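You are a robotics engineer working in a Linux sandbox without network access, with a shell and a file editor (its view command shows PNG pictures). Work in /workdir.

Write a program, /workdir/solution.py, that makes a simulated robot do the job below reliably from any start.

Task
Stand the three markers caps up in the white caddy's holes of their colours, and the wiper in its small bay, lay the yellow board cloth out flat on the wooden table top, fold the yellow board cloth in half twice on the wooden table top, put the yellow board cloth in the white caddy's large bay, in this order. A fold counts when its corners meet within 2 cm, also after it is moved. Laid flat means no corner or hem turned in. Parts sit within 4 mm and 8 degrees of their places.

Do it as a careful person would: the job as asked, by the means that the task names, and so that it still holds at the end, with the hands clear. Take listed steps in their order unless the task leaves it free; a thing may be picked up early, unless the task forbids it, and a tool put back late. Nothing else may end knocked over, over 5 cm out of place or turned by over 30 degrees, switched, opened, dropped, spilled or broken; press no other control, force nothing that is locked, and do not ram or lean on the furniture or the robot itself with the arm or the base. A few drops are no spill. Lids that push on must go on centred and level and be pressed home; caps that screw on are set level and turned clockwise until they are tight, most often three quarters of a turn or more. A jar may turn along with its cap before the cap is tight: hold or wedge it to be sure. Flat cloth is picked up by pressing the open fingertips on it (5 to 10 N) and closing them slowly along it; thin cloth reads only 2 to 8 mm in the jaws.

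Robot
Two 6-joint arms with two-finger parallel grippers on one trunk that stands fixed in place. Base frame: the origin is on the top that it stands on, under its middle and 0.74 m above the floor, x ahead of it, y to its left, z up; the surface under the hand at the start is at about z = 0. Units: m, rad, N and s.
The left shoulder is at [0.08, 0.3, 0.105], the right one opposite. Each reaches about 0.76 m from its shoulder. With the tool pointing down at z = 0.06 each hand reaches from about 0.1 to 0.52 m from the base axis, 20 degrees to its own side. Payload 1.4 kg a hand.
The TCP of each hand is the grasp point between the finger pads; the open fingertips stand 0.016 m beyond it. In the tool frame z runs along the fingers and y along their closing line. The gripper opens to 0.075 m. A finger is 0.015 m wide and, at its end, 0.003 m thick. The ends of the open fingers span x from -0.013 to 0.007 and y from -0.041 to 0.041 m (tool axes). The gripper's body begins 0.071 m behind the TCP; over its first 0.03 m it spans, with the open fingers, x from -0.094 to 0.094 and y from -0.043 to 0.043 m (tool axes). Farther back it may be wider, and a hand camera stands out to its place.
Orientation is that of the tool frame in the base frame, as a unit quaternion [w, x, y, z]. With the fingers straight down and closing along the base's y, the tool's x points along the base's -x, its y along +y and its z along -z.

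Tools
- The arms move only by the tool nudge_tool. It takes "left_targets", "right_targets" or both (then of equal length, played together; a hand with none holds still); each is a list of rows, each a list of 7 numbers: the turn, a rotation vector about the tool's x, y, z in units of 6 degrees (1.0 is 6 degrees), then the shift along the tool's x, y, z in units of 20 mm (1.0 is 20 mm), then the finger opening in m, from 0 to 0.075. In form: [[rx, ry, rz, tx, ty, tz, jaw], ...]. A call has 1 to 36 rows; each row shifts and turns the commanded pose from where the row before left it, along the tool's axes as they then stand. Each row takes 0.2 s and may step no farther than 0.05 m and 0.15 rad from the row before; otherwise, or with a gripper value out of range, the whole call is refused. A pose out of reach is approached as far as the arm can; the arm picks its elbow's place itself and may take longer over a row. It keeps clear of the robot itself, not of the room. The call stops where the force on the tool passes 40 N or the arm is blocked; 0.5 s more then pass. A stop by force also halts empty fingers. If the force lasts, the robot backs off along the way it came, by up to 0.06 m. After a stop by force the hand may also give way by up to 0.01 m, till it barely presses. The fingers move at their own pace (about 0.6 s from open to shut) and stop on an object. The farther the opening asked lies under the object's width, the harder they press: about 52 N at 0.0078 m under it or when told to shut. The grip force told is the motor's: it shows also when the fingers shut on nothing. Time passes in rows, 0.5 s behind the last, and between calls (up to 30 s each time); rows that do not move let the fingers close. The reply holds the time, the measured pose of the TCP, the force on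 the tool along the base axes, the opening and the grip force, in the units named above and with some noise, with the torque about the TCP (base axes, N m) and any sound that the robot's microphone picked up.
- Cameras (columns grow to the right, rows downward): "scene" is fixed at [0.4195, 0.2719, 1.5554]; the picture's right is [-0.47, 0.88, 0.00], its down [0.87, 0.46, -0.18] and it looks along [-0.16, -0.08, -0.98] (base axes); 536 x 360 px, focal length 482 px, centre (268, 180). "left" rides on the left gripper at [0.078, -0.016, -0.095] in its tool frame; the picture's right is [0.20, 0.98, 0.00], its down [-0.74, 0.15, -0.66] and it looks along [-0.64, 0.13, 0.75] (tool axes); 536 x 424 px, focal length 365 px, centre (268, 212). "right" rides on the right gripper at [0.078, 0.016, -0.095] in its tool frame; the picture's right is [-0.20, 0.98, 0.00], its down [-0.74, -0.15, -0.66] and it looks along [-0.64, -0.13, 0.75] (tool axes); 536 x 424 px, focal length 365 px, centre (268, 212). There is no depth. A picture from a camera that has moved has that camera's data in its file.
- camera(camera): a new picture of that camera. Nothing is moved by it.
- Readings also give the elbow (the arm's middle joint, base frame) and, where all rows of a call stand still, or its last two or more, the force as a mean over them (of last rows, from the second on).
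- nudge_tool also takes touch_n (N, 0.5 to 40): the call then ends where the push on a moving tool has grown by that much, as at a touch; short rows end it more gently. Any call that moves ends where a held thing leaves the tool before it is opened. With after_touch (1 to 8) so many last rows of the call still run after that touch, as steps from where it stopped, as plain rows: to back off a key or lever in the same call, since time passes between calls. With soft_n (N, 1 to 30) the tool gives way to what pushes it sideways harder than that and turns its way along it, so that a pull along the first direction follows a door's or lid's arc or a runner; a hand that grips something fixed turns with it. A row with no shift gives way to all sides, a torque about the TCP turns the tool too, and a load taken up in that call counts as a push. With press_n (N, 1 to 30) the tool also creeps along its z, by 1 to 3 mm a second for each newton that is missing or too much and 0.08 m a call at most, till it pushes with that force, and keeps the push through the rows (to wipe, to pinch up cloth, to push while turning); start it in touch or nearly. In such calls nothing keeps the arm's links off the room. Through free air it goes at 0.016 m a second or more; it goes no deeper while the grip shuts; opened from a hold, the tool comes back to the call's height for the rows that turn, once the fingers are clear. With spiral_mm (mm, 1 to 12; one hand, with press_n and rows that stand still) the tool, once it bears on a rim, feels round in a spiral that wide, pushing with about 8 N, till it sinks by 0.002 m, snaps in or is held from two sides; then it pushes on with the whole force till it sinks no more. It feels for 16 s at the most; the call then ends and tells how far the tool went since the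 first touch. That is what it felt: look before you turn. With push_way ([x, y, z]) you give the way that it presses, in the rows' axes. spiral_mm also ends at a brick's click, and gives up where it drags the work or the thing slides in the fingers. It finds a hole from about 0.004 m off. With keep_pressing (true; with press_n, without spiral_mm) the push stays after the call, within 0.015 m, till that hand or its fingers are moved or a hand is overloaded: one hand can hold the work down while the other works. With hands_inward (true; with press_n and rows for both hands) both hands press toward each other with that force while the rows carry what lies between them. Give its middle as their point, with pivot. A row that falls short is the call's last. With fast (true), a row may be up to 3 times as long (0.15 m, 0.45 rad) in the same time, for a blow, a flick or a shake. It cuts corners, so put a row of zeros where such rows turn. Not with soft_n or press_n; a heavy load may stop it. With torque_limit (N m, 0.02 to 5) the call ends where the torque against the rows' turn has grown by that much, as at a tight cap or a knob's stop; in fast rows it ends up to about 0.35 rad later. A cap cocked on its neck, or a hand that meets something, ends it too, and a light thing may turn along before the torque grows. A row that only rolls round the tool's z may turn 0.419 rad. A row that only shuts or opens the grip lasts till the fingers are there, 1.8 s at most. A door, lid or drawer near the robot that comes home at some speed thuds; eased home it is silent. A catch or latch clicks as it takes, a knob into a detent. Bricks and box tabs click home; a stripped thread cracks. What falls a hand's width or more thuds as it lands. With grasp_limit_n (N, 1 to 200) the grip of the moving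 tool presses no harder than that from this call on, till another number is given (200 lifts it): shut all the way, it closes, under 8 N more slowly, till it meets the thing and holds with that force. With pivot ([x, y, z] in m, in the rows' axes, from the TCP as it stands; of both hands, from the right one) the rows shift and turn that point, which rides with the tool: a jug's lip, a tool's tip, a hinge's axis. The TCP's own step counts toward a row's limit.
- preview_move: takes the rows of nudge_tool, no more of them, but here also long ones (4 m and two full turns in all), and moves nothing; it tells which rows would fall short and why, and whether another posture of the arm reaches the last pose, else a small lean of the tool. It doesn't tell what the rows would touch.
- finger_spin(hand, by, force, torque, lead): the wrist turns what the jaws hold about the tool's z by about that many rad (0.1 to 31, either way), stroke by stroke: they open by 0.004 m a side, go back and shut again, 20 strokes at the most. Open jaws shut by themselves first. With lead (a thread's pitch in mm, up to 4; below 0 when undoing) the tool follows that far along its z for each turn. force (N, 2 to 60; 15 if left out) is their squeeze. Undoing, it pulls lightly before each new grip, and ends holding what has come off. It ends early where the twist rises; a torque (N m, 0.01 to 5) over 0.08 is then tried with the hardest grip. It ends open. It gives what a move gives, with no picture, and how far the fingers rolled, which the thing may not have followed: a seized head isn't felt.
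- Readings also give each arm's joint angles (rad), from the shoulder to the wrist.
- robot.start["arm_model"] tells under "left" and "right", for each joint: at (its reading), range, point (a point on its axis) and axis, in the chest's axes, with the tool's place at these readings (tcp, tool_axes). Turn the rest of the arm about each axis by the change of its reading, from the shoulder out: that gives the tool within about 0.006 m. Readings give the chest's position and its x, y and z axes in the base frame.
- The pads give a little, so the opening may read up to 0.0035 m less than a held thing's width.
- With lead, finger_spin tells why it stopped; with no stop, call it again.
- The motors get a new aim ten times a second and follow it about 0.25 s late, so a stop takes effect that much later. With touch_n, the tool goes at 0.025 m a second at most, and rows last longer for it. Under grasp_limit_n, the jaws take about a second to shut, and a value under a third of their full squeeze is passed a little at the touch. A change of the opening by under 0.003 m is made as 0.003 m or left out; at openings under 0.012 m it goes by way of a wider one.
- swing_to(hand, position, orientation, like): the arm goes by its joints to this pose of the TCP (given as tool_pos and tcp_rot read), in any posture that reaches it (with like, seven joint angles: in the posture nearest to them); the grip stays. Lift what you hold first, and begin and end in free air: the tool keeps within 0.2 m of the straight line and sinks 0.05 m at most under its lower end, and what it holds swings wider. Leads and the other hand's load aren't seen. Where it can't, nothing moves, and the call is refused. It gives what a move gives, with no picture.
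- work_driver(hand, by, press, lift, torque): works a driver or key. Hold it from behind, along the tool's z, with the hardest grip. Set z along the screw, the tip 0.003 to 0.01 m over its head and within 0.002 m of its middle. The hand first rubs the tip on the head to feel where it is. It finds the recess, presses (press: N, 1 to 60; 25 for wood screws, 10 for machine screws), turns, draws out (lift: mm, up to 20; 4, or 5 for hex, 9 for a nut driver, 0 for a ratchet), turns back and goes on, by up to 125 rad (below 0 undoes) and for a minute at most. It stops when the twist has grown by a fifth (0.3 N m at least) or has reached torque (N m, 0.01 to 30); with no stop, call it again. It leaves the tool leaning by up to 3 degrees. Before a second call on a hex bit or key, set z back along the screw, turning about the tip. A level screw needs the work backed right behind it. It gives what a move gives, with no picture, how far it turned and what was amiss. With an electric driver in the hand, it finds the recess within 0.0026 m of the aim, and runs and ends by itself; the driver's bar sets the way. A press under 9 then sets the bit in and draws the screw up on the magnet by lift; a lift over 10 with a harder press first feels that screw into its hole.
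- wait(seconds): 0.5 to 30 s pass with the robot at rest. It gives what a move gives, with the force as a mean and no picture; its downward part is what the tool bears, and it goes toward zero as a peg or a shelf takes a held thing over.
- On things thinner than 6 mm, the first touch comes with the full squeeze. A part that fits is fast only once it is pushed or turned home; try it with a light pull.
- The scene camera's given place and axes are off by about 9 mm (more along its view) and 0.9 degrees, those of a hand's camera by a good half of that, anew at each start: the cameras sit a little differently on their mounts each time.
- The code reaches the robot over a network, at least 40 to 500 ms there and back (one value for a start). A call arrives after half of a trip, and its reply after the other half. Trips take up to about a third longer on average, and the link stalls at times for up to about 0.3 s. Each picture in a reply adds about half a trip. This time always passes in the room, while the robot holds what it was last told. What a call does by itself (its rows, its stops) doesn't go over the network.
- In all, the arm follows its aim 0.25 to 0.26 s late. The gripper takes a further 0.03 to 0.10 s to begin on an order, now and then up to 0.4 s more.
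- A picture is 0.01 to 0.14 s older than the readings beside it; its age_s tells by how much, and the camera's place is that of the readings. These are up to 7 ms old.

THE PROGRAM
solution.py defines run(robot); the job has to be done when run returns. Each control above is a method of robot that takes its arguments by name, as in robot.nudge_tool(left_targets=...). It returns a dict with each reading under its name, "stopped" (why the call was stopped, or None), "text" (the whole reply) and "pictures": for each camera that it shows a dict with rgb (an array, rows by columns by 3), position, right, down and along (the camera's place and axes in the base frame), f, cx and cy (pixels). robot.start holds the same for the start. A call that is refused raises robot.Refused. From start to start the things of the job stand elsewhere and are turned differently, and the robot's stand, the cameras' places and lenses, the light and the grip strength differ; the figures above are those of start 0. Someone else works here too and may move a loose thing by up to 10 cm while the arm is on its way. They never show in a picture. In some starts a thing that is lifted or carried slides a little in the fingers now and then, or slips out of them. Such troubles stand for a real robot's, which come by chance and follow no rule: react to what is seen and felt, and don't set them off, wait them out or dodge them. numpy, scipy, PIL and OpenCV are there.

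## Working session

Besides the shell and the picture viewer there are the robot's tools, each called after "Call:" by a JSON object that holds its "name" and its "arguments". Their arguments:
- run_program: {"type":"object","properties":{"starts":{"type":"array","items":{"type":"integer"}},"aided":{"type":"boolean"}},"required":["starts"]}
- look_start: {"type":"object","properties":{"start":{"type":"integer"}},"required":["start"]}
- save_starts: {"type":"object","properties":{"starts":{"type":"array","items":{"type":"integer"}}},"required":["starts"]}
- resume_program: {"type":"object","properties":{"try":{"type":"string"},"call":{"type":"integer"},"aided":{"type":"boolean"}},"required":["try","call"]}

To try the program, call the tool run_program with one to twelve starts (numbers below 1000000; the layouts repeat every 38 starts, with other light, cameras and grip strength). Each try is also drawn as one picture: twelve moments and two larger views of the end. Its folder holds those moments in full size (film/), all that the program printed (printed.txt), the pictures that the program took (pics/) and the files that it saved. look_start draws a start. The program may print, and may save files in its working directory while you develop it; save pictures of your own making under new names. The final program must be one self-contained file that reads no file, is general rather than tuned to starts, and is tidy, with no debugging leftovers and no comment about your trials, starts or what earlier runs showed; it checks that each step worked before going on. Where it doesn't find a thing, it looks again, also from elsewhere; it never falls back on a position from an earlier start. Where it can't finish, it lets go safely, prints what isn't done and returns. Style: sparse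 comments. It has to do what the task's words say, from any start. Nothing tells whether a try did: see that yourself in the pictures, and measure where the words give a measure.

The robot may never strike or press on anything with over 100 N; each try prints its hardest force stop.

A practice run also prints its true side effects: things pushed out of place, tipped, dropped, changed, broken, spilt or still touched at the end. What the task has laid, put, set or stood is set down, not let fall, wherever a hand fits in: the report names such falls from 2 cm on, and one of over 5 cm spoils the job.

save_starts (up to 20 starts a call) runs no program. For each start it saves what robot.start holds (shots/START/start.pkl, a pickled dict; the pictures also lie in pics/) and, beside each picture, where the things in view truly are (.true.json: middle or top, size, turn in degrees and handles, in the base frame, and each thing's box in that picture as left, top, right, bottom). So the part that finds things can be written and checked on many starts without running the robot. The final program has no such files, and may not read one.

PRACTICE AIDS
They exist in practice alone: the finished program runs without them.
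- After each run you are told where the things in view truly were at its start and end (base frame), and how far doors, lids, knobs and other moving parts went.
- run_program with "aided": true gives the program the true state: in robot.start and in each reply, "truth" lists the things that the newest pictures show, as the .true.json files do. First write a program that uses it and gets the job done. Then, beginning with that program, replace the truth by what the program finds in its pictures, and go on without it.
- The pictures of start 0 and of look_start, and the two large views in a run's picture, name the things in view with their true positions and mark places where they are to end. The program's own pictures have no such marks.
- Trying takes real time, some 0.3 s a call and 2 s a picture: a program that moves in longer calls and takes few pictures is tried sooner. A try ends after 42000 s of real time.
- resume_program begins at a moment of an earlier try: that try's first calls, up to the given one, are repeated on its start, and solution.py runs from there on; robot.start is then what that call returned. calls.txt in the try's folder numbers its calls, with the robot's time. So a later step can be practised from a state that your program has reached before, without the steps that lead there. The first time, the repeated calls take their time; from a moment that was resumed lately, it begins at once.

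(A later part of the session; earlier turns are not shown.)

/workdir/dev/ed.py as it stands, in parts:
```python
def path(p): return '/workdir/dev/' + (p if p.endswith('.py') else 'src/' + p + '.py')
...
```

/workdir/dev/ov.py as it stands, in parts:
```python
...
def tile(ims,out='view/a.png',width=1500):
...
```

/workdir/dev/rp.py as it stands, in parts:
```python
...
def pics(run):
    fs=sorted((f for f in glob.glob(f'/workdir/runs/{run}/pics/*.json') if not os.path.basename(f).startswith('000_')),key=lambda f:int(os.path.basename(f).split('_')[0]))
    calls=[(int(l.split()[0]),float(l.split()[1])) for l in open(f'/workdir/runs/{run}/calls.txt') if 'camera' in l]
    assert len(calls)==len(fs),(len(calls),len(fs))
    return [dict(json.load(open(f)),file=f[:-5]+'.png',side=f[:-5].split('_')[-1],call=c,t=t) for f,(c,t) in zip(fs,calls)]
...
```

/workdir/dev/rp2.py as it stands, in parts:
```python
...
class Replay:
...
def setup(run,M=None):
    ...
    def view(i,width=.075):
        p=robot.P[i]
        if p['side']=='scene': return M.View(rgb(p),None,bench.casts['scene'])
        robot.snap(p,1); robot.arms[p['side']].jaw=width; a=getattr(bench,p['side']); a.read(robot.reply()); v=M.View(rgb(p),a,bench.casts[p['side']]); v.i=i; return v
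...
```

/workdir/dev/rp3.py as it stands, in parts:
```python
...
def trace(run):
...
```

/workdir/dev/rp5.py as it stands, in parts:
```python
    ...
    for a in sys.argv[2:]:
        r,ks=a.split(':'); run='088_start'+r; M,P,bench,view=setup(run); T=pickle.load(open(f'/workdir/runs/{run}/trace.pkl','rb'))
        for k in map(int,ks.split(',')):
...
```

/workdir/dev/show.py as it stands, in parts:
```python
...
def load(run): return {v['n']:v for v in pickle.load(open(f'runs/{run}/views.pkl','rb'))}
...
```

```bash
cd /workdir && cat > dev/rp7.py <<'E'
import sys; sys.path.insert(0,'/workdir/dev'); from rp import *
def mm(x): return (np.array(x)*1000).round().astype(int).tolist()
for run in (142,143,144,145,146,147,148,150,151,153):
    T=pickle.load(open(f'/workdir/runs/088_start{run}/trace.pkl','rb')); P=pics(f'088_start{run}')
    for k,t in enumerate(T[1:-1],1):
        q=t['quad']; p=T[k-1]['quad']
        if q and T[k-1].get('act')=='' and p['share']>.9 and q['share']>.9:
            why=[]
            if np.abs(q['lengths']-.292).max()>.012: why.append('len')
            if q['dents'].max()>.011: why.append('dent')
            if q['blunts'].max()>.0105: why.append('blunt')
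            if np.degrees(q['skews']).max()>3.5: why.append('skew')
            if why: continue
            nx=T[k+1]; dt=P[nx['ms'][0]]['t']-P[t['cs'][-1]]['t'] if t['cs'] else 0
            hov=mm(P[t['cs'][0]]['position'][:1]) if t['cs'] else ''
            print(run,k,'before',mm(p['corners'][:,0]),'after',mm(q['corners'][:,0]),mm(q['corners'][:2,1]),t['act'][:8],hov,'dt %.0f'%dt,'next %.2f'%nx['quad']['share'],mm(nx['quad']['corners'][:2,0]))
E
python3 dev/rp7.py
```

```text
142 8 before [178, 211, 492, 469] after [157, 189, 475, 454] [257, -28] Cc [435] dt 21 next 0.96 [193, 208]
142 14 before [190, 207, 490, 488] after [163, 187, 477, 463] [252, -33] Chhh [261] dt 31 next 0.02 [283, 253]
142 52 before [191, 213, 495, 489] after [170, 188, 475, 463] [262, -24] CcCcCc [144] dt 24 next 0.50 [331, 322]
142 58 before [196, 204, 495, 488] after [176, 180, 474, 468] [271, -23] Cc [453] dt 21 next 0.94 [185, 210]
142 68 before [199, 198, 490, 494] after [184, 185, 476, 478] [264, -21] CcCcCc [164] dt 24 next 0.49 [328, 330]
142 75 before [201, 188, 474, 486] after [176, 183, 474, 461] [259, -30] CcCcCc [153] dt 24 next 0.49 [336, 321]
142 80 before [209, 196, 489, 501] after [187, 184, 476, 477] [270, -18] CcCcCc [169] dt 24 next 0.49 [329, 310]
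142 111 before [188, 208, 494, 470] after [155, 191, 477, 440] [243, -38] Cc [417] dt 22 next 0.92 [171, 207]
142 114 before [205, 212, 501, 485] after [176, 185, 479, 463] [262, -25] Cc [153] dt 11 next 0.96 [164, 176]
142 117 before [191, 199, 491, 479] after [161, 189, 480, 453] [257, -31] Cc [433] dt 21 next 0.97 [194, 208]
142 119 before [194, 208, 496, 478] after [164, 187, 476, 452] [253, -31] Ccc [432] dt 22 next 0.93 [194, 200]
142 121 before [194, 200, 490, 459] after [154, 189, 479, 442] [250, -32] Chhhhhhh [426] dt 26 next 0.13 [371, 343]
142 125 before [190, 210, 501, 475] after [166, 187, 480, 455] [259, -25] Ccc [433] dt 21 next 0.94 [180, 199]
142 129 before [211, 196, 493, 501] after [180, 182, 477, 470] [261, -27] CcCcCc [160] dt 24 next 0.49 [289, 334]
142 136 before [202, 212, 501, 496] after [177, 184, 478, 472] [270, -19] CcCcCc [157] dt 23 next 0.50 [321, 322]
144 20 before [171, 187, 477, 458] after [148, 187, 480, 441] [246, -38] Cc [427] dt 22 next 0.21 [243, 213]
144 37 before [203, 205, 493, 494] after [190, 194, 486, 482] [265, -26] CcCcCc [179] dt 21 next 0.49 [330, 334]
144 47 before [202, 208, 496, 500] after [176, 194, 484, 472] [244, -41] Cc [166] dt 9 next 0.94 [176, 189]
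144 51 before [210, 205, 496, 506] after [192, 192, 482, 490] [272, -18] CcCcCc [185] dt 21 next 0.50 [337, 326]
144 56 before [204, 211, 499, 493] after [187, 194, 485, 480] [264, -24] CcCcCc [175] dt 21 next 0.49 [344, 341]
144 67 before [200, 188, 471, 484] after [193, 184, 467, 486] [264, -23] Ccc [486] dt 19 next 0.95 [235, 208]
144 111 before [192, 212, 469, 478] after [166, 187, 466, 451] [262, -20] Cc [443] dt 25 next 0.68 [192, 364]
144 122 before [214, 211, 496, 510] after [192, 195, 479, 491] [272, -17] CcCcCc [184] dt 21 next 0.49 [338, 339]
144 130 before [205, 193, 477, 503] after [192, 184, 477, 490] [268, -21] Cc [186] dt 9 next 0.98 [186, 177]
144 132 before [186, 177, 464, 487] after [180, 173, 465, 479] [264, -28] CcCcCc [174] dt 21 next 0.50 [322, 309]
144 177 before [200, 210, 495, 498] after [184, 190, 487, 481] [260, -31] CcCcCc [175] dt 22 next 0.49 [310, 342]
144 214 before [222, 206, 472, 496] after [207, 180, 458, 498] [284, -4] CcCcCc [201] dt 22 next 0.50 [355, 309]
144 223 before [202, 214, 504, 495] after [180, 187, 480, 475] [258, -33] CcCcCc [168] dt 21 next 0.50 [343, 332]
144 228 before [215, 205, 490, 510] after [198, 188, 475, 494] [276, -15] Cc [192] dt 9 next 0.97 [191, 168]
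144 230 before [191, 168, 452, 487] after [183, 167, 454, 477] [262, -24] Cc [179] dt 9 next 0.96 [176, 157]
144 235 before [187, 196, 463, 480] after [178, 174, 466, 472] [286, -6] CcCcCc [170] dt 22 next 0.51 [333, 311]
144 243 before [202, 183, 470, 497] after [188, 184, 471, 483] [256, -34] CcCcCc [182] dt 21 next 0.49 [341, 321]
144 249 before [196, 206, 494, 492] after [180, 195, 485, 473] [260, -30] CcCcCc [168] dt 21 next 0.50 [321, 327]
145 5 before [204, 215, 498, 496] after [194, 195, 485, 484] [262, -35] Cc [171] dt 10 next 0.99 [186, 188]
145 7 before [186, 188, 474, 477] after [180, 184, 476, 472] [262, -35] CcCcCc [154] dt 22 next 0.49 [323, 338]
145 98 before [188, 217, 495, 479] after [179, 194, 485, 470] [257, -38] Cc [152] dt 10 next 0.99 [168, 189]
145 100 before [168, 189, 475, 464] after [172, 183, 472, 462] [264, -34] CcCcCc [148] dt 23 next 0.50 [317, 333]
146 4 before [204, 206, 496, 500] after [173, 188, 482, 469] [256, -40] CcCcCc [145] dt 25 next 0.49 [316, 331]
146 12 before [207, 187, 474, 498] after [186, 185, 472, 479] [267, -30] Cc [162] dt 11 next 0.98 [177, 157]
146 36 before [197, 213, 501, 487] after [185, 191, 474, 476] [276, -19] CcCcCc [159] dt 24 next 0.50 [331, 331]
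146 44 before [205, 218, 499, 500] after [180, 191, 472, 478] [272, -22] CcCcCc [156] dt 25 next 0.48 [339, 330]
146 51 before [190, 211, 495, 485] after [167, 195, 480, 462] [247, -45] Cc [137] dt 18 next 0.99 [167, 195]
146 53 before [167, 195, 483, 462] after [165, 181, 470, 460] [255, -41] Cc [441] dt 22 next 0.97 [191, 199]
147 8 before [217, 200, 491, 508] after [196, 193, 480, 490] [263, -26] CcCcCc [178] dt 22 next 0.49 [335, 331]
148 6 before [211, 212, 501, 501] after [187, 188, 480, 477] [258, -35] CcCcCc [168] dt 23 next 0.49 [334, 326]
148 14 before [198, 201, 483, 480] after [172, 195, 479, 458] [247, -41] CcCcCc [147] dt 23 next 0.50 [317, 340]
148 19 before [217, 205, 491, 505] after [199, 185, 474, 492] [275, -17] CcCcCc [180] dt 25 next 0.49 [340, 342]
148 41 before [204, 205, 485, 502] after [185, 192, 480, 478] [257, -38] CcCcCc [162] dt 24 next 0.50 [324, 339]
150 6 before [190, 210, 498, 484] after [183, 181, 476, 478] [266, -26] Cc [172] dt 19 next 0.84 [169, 186]
150 10 before [195, 193, 487, 491] after [174, 181, 475, 470] [260, -29] CcCcCc [163] dt 25 next 0.48 [315, 327]
151 9 before [209, 207, 491, 497] after [191, 195, 483, 479] [257, -35] Cc [168] dt 9 next 0.98 [178, 184]
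151 11 before [178, 184, 470, 467] after [177, 182, 465, 471] [259, -36] CcCcCc [148] dt 21 next 0.49 [322, 309]
151 34 before [203, 194, 482, 498] after [191, 188, 482, 487] [258, -36] Cc [167] dt 9 next 1.00 [181, 178]
151 36 before [181, 178, 471, 476] after [177, 172, 468, 472] [258, -39] CcCcCc [149] dt 5 next 0.50 [319, 297]
151 69 before [204, 204, 485, 498] after [181, 185, 477, 473] [250, -42] CcCcCc [155] dt 21 next 0.50 [324, 328]
153 4 before [199, 202, 489, 494] after [188, 190, 479, 486] [279, -20] CcCcCc [178] dt 23 next 0.51 [350, 355]
153 17 before [215, 219, 495, 507] after [194, 182, 468, 487] [282, -12] Cc [186] dt 10 next 0.99 [182, 176]
153 19 before [182, 176, 463, 474] after [173, 168, 461, 464] [275, -21] CcCcCc [164] dt 22 next 0.50 [317, 347]
153 37 before [215, 211, 500, 494] after [185, 179, 475, 474] [262, -19] CcCcCc [172] dt 23 next 0.50 [356, 346]
153 44 before [194, 198, 482, 486] after [186, 187, 479, 477] [278, -20] CcCcCc [174] dt 23 next 0.50 [335, 341]
```

```bash
cd /workdir && cat > dev/rp8.py <<'E'
import sys; sys.path.insert(0,'/workdir/dev'); from rp5 import *
ims=[]
for r in sys.argv[1:]:
    run='088_start'+r; M,P,bench,view=setup(run); T=pickle.load(open(f'/workdir/runs/{run}/trace.pkl','rb'))
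    k=max(i for i,t in enumerate(T) if t['quad'] and .45<t['quad']['share']<.55)
    for t in (T[k+1],T[-1]):
        q=t['quad']; c=q['corners'].mean(0)
        im=top(M,[view(i) for i in t['ms'] if P[i]['side']!='scene'],(c[0]-.105,c[0]+.105,c[1]-.105,c[1]+.105),.001/1.75,.008)
        cv2.putText(im,f"{r} {mm(q['lengths'])} {mm(q['dents'])}",(2,12),0,.42,(255,255,255),1); ims.append(im)
tile(ims,width=1500)
E
python3 dev/rp8.py 153 142 145 151 143 146
```

```text
(no output)
```

View /workdir/view/a.png

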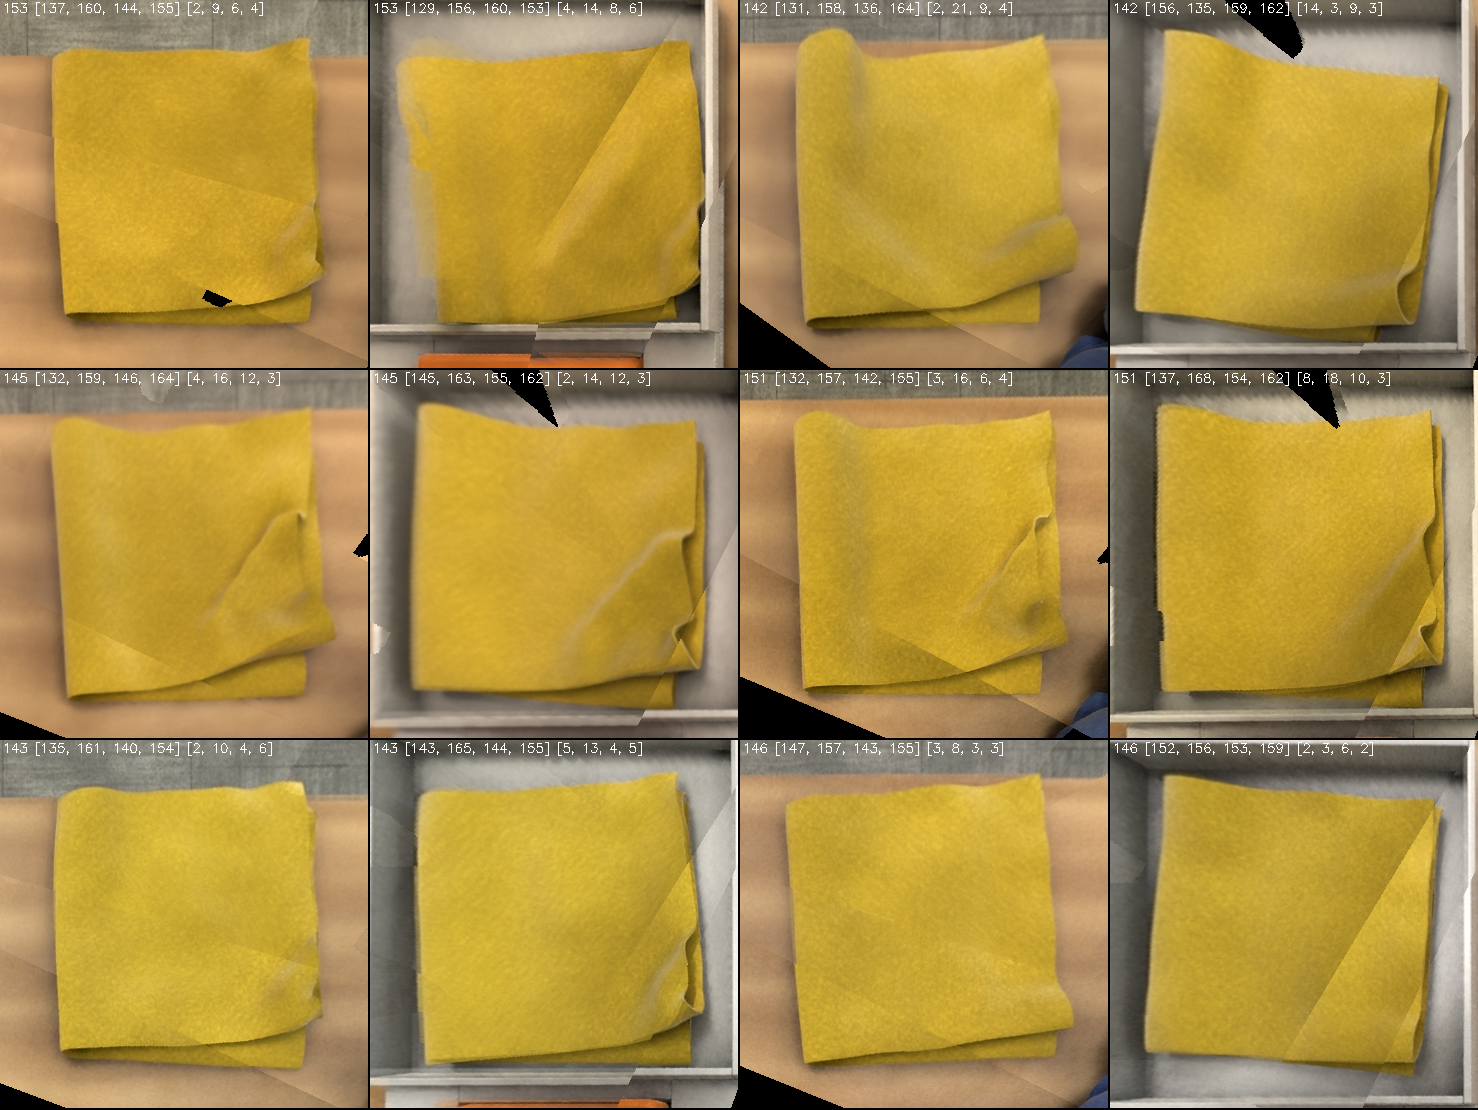

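```bash
cd /workdir && cat dev/dbg.py dev/dbgc.py | head -150; ls runs/087_start130; grep -h "RESULT" runs/087_start130/*.txt | head -20
```

```text
import pickle, traceback, time
np.set_printoptions(linewidth=200, suppress=True, precision=4)
LOG = open('log.txt', 'w'); COUNT = dict(call=0, pic=0)
def log(*a): print(*a, file=LOG, flush=True)
_call = Body.call
def call(self, tool, **k):
    r = _call(self, tool, **k); COUNT['call'] += 1; self.reply = r
    if tool == 'camera':
        COUNT['pic'] += 1; self.truth = r.get('truth'); log(COUNT['call'], 'camera', k['camera'])
    else:
        arms = [a for a in (self.left, self.right) if a.side + '_targets' in k]
        log(COUNT['call'], 't%.1f' % r['clock'], *[f"{a.side[0]}{len(k[a.side+'_targets'])} {(a.position*1000).round(1)} w{a.width*1000:.1f} g{r[a.side+'_grasp_force']:.0f} f{r[a.side+'_wrist_force'][2]:.0f} roll{np.degrees(a.pose[2,1]):.1f}" for a in arms], {n: v for n, v in k.items() if 'targets' not in n} or '', (r['stopped'] or '')[:70], '|'.join(l for l in r['text'].splitlines() if 'sound' in l or 'short' in l))
    return r
Body.call = call
_look = Bench.look
VIEWS = []; KEEP = set()
class Packed:
    def __init__(s, rgb): s.data = cv2.imencode('.jpg', rgb, [cv2.IMWRITE_JPEG_QUALITY, 96, cv2.IMWRITE_JPEG_SAMPLING_FACTOR, cv2.IMWRITE_JPEG_SAMPLING_FACTOR_444])[1].tobytes()
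    def __reduce__(s): return eval, ("__import__('cv2').imdecode(__import__('numpy').frombuffer(d, 'uint8'), 1)", dict(d=s.data))
def look(self, arm=None):
    v = _look(self, arm); v.n = COUNT['call']; v.fits = []
    VIEWS.append(dict(n=v.n, picture=dict(v.picture, rgb=Packed(v.picture['rgb'])), side=arm and arm.side, reply={k: x for k, x in self.body.reply.items() if k != 'pictures'}, camera=v.camera.pose, mount=arm and arm.mount, offsets=arm and arm.offsets, truth=self.body.truth, fits=v.fits, cast=self.casts['scene' if arm is None else arm.side]))
    return v
Bench.look = look
QUIET = []
def quiet(f):
    def g(view, *a, **k):
        QUIET.append(1); r = f(view, *a, **k); QUIET.pop()
        if not QUIET: note(view, r)
        return r
    return g
def note(v, f):
    v.fits.append((f.model.__name__, f.camera.pose, f.pose, f.share))
    log('   fit', v.n, f.model.__name__, '%.2f' % f.share, f.count, (f.pose[:3, 3] * 1000).round(1), np.degrees(rotvec(f.pose[:3, :3])).round(1))
fit_caddy, held_marker = quiet(fit_caddy), quiet(held_marker)
_fit = Fit.__init__
def fit_init(self, sights, model, guess, spread, stages, pivot=None):
    _fit(self, sights, model, guess, spread, stages, pivot)
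    v, c = sights[0]; self.model, self.camera = model, c
    if model is not ring_edges and hasattr(v, 'fits') and not QUIET:
        note(v, self)
Fit.__init__ = fit_init
_solve = Calibration.solve
def cal_solve(self):
    m = _solve(self); log('   cal', m.round(1), [np.degrees(a.offsets[:6]).round(1).tolist() for a in self.arms], (self.caddy[:3, 3] * 1000).round(1), len(self.tips)); return m
Calibration.solve = cal_solve
_miss = Body.miss
def miss(self, arm, goal):
    m = _miss(self, arm, goal); log('   miss %.1f dz %.1f' % (m * 1000, (arm.position[2] - goal[2, 3]) * 1000)); return m
Body.miss = miss
def save_state(bench, name='state.pkl'):
    robot, views = bench.body.robot, bench.views
    bench.body.robot = None; bench.views = []
    pickle.dump(dict(call=COUNT['call'], casts=bench.casts, caddy=bench.caddy, colours=bench.hole_colours, posts=bench.body.posts, arms={a.side: vars(a) for a in (bench.left, bench.right)}), open(name, 'wb'))
    bench.body.robot, bench.views = robot, views
def guarded(f):
    def run(robot):
        try: f(robot)
        except Exception: print(traceback.format_exc()[-900:]); log(traceback.format_exc())
        pickle.dump([v for k, v in enumerate(VIEWS) if k < 330 or k > len(VIEWS) - 60 or v['n'] in KEEP], open('views.pkl', 'wb'))
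    return run
def restore(robot, run, name='state.pkl'):
    S = pickle.load(open(f'/workdir/runs/{run}/{name}', 'rb')); now = robot.start
    first = pickle.load(open(f'/workdir/runs/{run}/start.pkl', 'rb')); pickle.dump(first, open('start.pkl', 'wb'))
    class Old: start = first
    bench = Bench(Old); bench.body.robot = robot
    for a in (bench.left, bench.right): vars(a).update(S['arms'][a.side]); a.offsets = np.r_[a.offsets, 0, 0, 0][:9]
    bench.casts, bench.caddy, bench.hole_colours, bench.body.posts = S['casts'], S['caddy'], S['colours'], S['posts']
    bench.body.call('wait', seconds=0.5); COUNT['call'] = S['call']; COUNT['call'] += 1
    return bench
def restore3(robot):
    bench = restore(robot, '011_start3'); c = pickle.load(open('/workdir/dev/cal3.pkl', 'rb'))
    for a, (o, m) in zip((bench.left, bench.right), c): a.offsets, a.mount = np.r_[o, 0, 0, 0], m
    bench.caddy = c[2]; bench.body.posts = [at_height(p, 0.139) for p in apply(c[2], HOLES)]
    bench.casts['right'] = pickle.load(open('/workdir/runs/013_start3/views.pkl', 'rb'))[0]['cast']
    return bench
def T(bench, tag=''):
    t = [t for t in bench.body.truth or [] if 'cloth' in t['name']]
    log('  TRUTH', tag, t and [(np.array(t[0]['own_corners']) * 1000).astype(int).tolist(), t[0]['lies_open'], t[0]['top_z']])

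def S(bench, tag=''):
    v = bench.look(); T(bench, tag); return v
def desc(c):
    return None if c is None else ((c.tip * 1000).astype(int)[:2], 'in', int(np.degrees(bearing(c.inward))), c.is_square)
def again(robot, run, name='state.pkl'):
    return restore(robot, run, name)
def variant():
    import fcntl
    with open('/workdir/dev/queue.txt', 'r+') as f:
        fcntl.flock(f, fcntl.LOCK_EX); lines = f.read().splitlines(); f.seek(0); f.truncate(); f.write('\n'.join(lines[1:]))
    log('VARIANT', lines[0], time.strftime('%H:%M:%S')); return eval('dict(%s)' % lines[0])
def mm(x): return (np.array(x) * 1000).round().astype(int).tolist()
def spy(cls, name, before=None, after=None):
    f = getattr(cls, name)
    def g(self, *a, **k):
        if before: before(self, *a, **k)
        try: r = f(self, *a, **k)
        except Failed as e:
            if not hasattr(e, 'told'): e.told = 1; log('  !!', name, e)
            raise
        if after: after(self, r, *a, **k)
        return r
    setattr(cls, name, g)
def stage(name):
    def before(self, *a, **k):
        log('==', name, 'call', COUNT['call'], time.strftime('%H:%M:%S'))
        save_state(self.bench, 'state%d.pkl' % COUNT['call'])
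        pickle.dump((name, getattr(self, 'spot', 0), getattr(self, 'table_edge', 0), [(type(x).__name__, vars(x)) if hasattr(x, '__dict__') else (None, x) for x in a if name != 'lay']), open('stage%d.pkl' % COUNT['call'], 'wb'))
    return before
for _n in ('unfurl', 'spread', 'lay', 'smooth', 'fold_once', 'fold_again', 'flatten', 'stow', 'slide', 'set_down'): spy(Cloth, _n, stage(_n))
spy(Cloth, 'find_spot', None, lambda s, r: log('  spot', mm(s.spot), s.table_edge))
spy(Cloth, 'fold_over')
spy(Hands, 'sight', None, lambda s, r, arm, c, *a: (log('  SIGHT', arm.side[0], COUNT['call'], 'tips', mm(tips_of(arm)), 'corner', mm(r), 'moved', mm(r - c)), T(s.bench, 'sight')))
def told_quad(s, q, *a): log('  quad %.2f' % q.share, mm(q.corners[:, :2]), mm(q.lengths), 'dents', mm(q.dents), 'blunts', mm(q.blunts), np.degrees(q.skews).astype(int))
_quad = Outline.quad; spy(Outline, 'quad', None, told_quad)
spy(Hands, 'measure', None, lambda s, o, *a: (T(s.bench, 'measured'), log('  share %.2f' % o.share)))
spy(Hands, 'find_tip', None, lambda s, c, *a: (T(s.bench, 'tip'), log('  tip', desc(c))))
spy(Outline, 'edge', None, lambda s, p, near, *a: log('  sight', mm(near), p is not None and mm(p - near)))
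_hanging_tip = hanging_tip
def hanging_tip(view, line):
    r = _hanging_tip(view, line); log('  hanging', mm(line), r and (mm(r[0]), mm(r[1]))); return r
spy(Hands, 'close_on', lambda s, arm, tip, best, jam: (T(s.bench, 'hang'), log('  close_on', mm(tip), int(np.degrees(best)))), lambda s, r, arm, *a: log('  closed_on', int(np.degrees(r)), 'lean', int(np.degrees(np.linalg.norm(tilt_of(arm)))), mm(arm.width)))
spy(Hands, 'hover', None, lambda s, r, *a: T(s.bench, 'hover'))
spy(Hands, 'catch', None, lambda s, r, arm, *a: (s.bench.look(arm), T(s.bench, 'caught')))
spy(Hands, 'pinch', None, lambda s, r, grasps, *a, **k: ([s.bench.look(arm) for arm in grasps], T(s.bench, 'closed'), log('  pressed', [mm(g.point) for g in grasps.values()])) if PEEK else None)
spy(Hands, 'carry', None, lambda s, r, routes, *a: S(s.bench, 'high') if PEEK and max(tips_of(arm)[2] for arm in routes) > 0.25 else None); spy(Cloth, 'fold_again')
PEEK = True
for _n in ('pick_marker', 'move_marker', 'press_home', 'insert_marker', 'pick_wiper', 'seat_wiper', 'put_back'): spy(Parts, _n, stage(_n))
for _n in ('marker_stands', 'wiper_sits'): spy(Parts, _n, None, lambda s, r, *a: log('  check', r))
spy(Bench, 'survey'); spy(Bench, 'search'); spy(Cloth, 'put_away', stage('put_away'))
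BENCH = []
_init = Bench.__init__
def bench_init(self, robot):
    _init(self, robot); BENCH[:] = [self]
    if robot.start['clock'] < 0.01: pickle.dump(robot.start, open('start.pkl', 'wb'))
Bench.__init__ = bench_init
def resume(robot, run, call):
    bench = restore(robot, run, 'state%d.pkl' % call); name, spot, edge, a = pickle.load(open(f'/workdir/runs/{run}/stage{call}.pkl', 'rb'))
    cloth = Cloth(bench); cloth.spot, cloth.table_edge = spot, edge
    def thaw(kind, x):
        if kind is None: return x
        o = object.__new__(globals()[kind]); vars(o).update(x); return o
    return cloth, [thaw(*x) for x in a]
calls.txt
film
film.png
log.txt
pics
printed.txt
solution.py
stage1012.pkl
stage103.pkl
stage1061.pkl
stage1073.pkl
stage1123.pkl
stage1137.pkl
stage1169.pkl
stage1184.pkl
stage119.pkl
stage1191.pkl
stage1202.pkl
stage1219.pkl
stage1227.pkl
stage1235.pkl
stage125.pkl
stage1253.pkl
stage1290.pkl
stage1325.pkl
stage137.pkl
stage180.pkl
stage191.pkl
stage223.pkl
stage237.pkl
stage267.pkl
stage27.pkl
stage282.pkl
stage301.pkl
stage314.pkl
stage330.pkl
stage337.pkl
stage34.pkl
stage352.pkl
stage368.pkl
stage382.pkl
stage397.pkl
stage414.pkl
stage450.pkl
stage481.pkl
stage496.pkl
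stage521.pkl
stage534.pkl
stage552.pkl
stage56.pkl
stage587.pkl
stage621.pkl
stage63.pkl
stage634.pkl
stage703.pkl
stage720.pkl
stage73.pkl
stage733.pkl
stage746.pkl
stage762.pkl
stage770.pkl
stage785.pkl
stage801.pkl
stage808.pkl
stage821.pkl
stage83.pkl
stage837.pkl
stage844.pkl
stage859.pkl
stage875.pkl
stage888.pkl
stage901.pkl
stage918.pkl
stage931.pkl
stage946.pkl
stage95.pkl
stage954.pkl
stage966.pkl
stage998.pkl
stage999.pkl
start.pkl
state1012.pkl
state103.pkl
state1061.pkl
state1073.pkl
state1123.pkl
state1137.pkl
state1169.pkl
state1184.pkl
state119.pkl
state1191.pkl
state1202.pkl
state1219.pkl
state1227.pkl
state1235.pkl
state125.pkl
state1253.pkl
state1290.pkl
state1325.pkl
state137.pkl
state180.pkl
state191.pkl
state223.pkl
state237.pkl
state267.pkl
state27.pkl
state282.pkl
state301.pkl
state314.pkl
state330.pkl
state337.pkl
state34.pkl
state352.pkl
state368.pkl
state382.pkl
state397.pkl
state414.pkl
state450.pkl
state481.pkl
state496.pkl
state521.pkl
state534.pkl
state552.pkl
state56.pkl
state587.pkl
state621.pkl
state63.pkl
state634.pkl
state703.pkl
state720.pkl
state73.pkl
state733.pkl
state746.pkl
state762.pkl
state770.pkl
state785.pkl
state801.pkl
state808.pkl
state821.pkl
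state83.pkl
state837.pkl
state844.pkl
state859.pkl
state875.pkl
state888.pkl
state901.pkl
state918.pkl
state931.pkl
state946.pkl
state95.pkl
state954.pkl
state966.pkl
state998.pkl
state999.pkl
views.pkl
  TRUTH RESULT fold_once [[[478, 6, 15], [450, 256, 2], [474, 296, 3], [485, 1, 1]], 0.51, 0.016]
  TRUTH RESULT fold_once [[[482, 247, 11], [482, 250, 9], [476, -48, 2], [464, -36, 22]], 0.52, 0.022]
  TRUTH RESULT fold_once [[[446, -41, 2], [461, 253, 2], [460, 257, 4], [448, -32, 5]], 0.51, 0.013]
  TRUTH RESULT fold_again [[[445, -43, 1], [449, -42, 16], [449, -49, 11], [448, -38, 2]], 0.26, 0.024]
  TRUTH RESULT stow [[[423, 603, 6], [422, 600, 20], [424, 597, 14], [425, 606, 7]], 0.26, 0.025]
```

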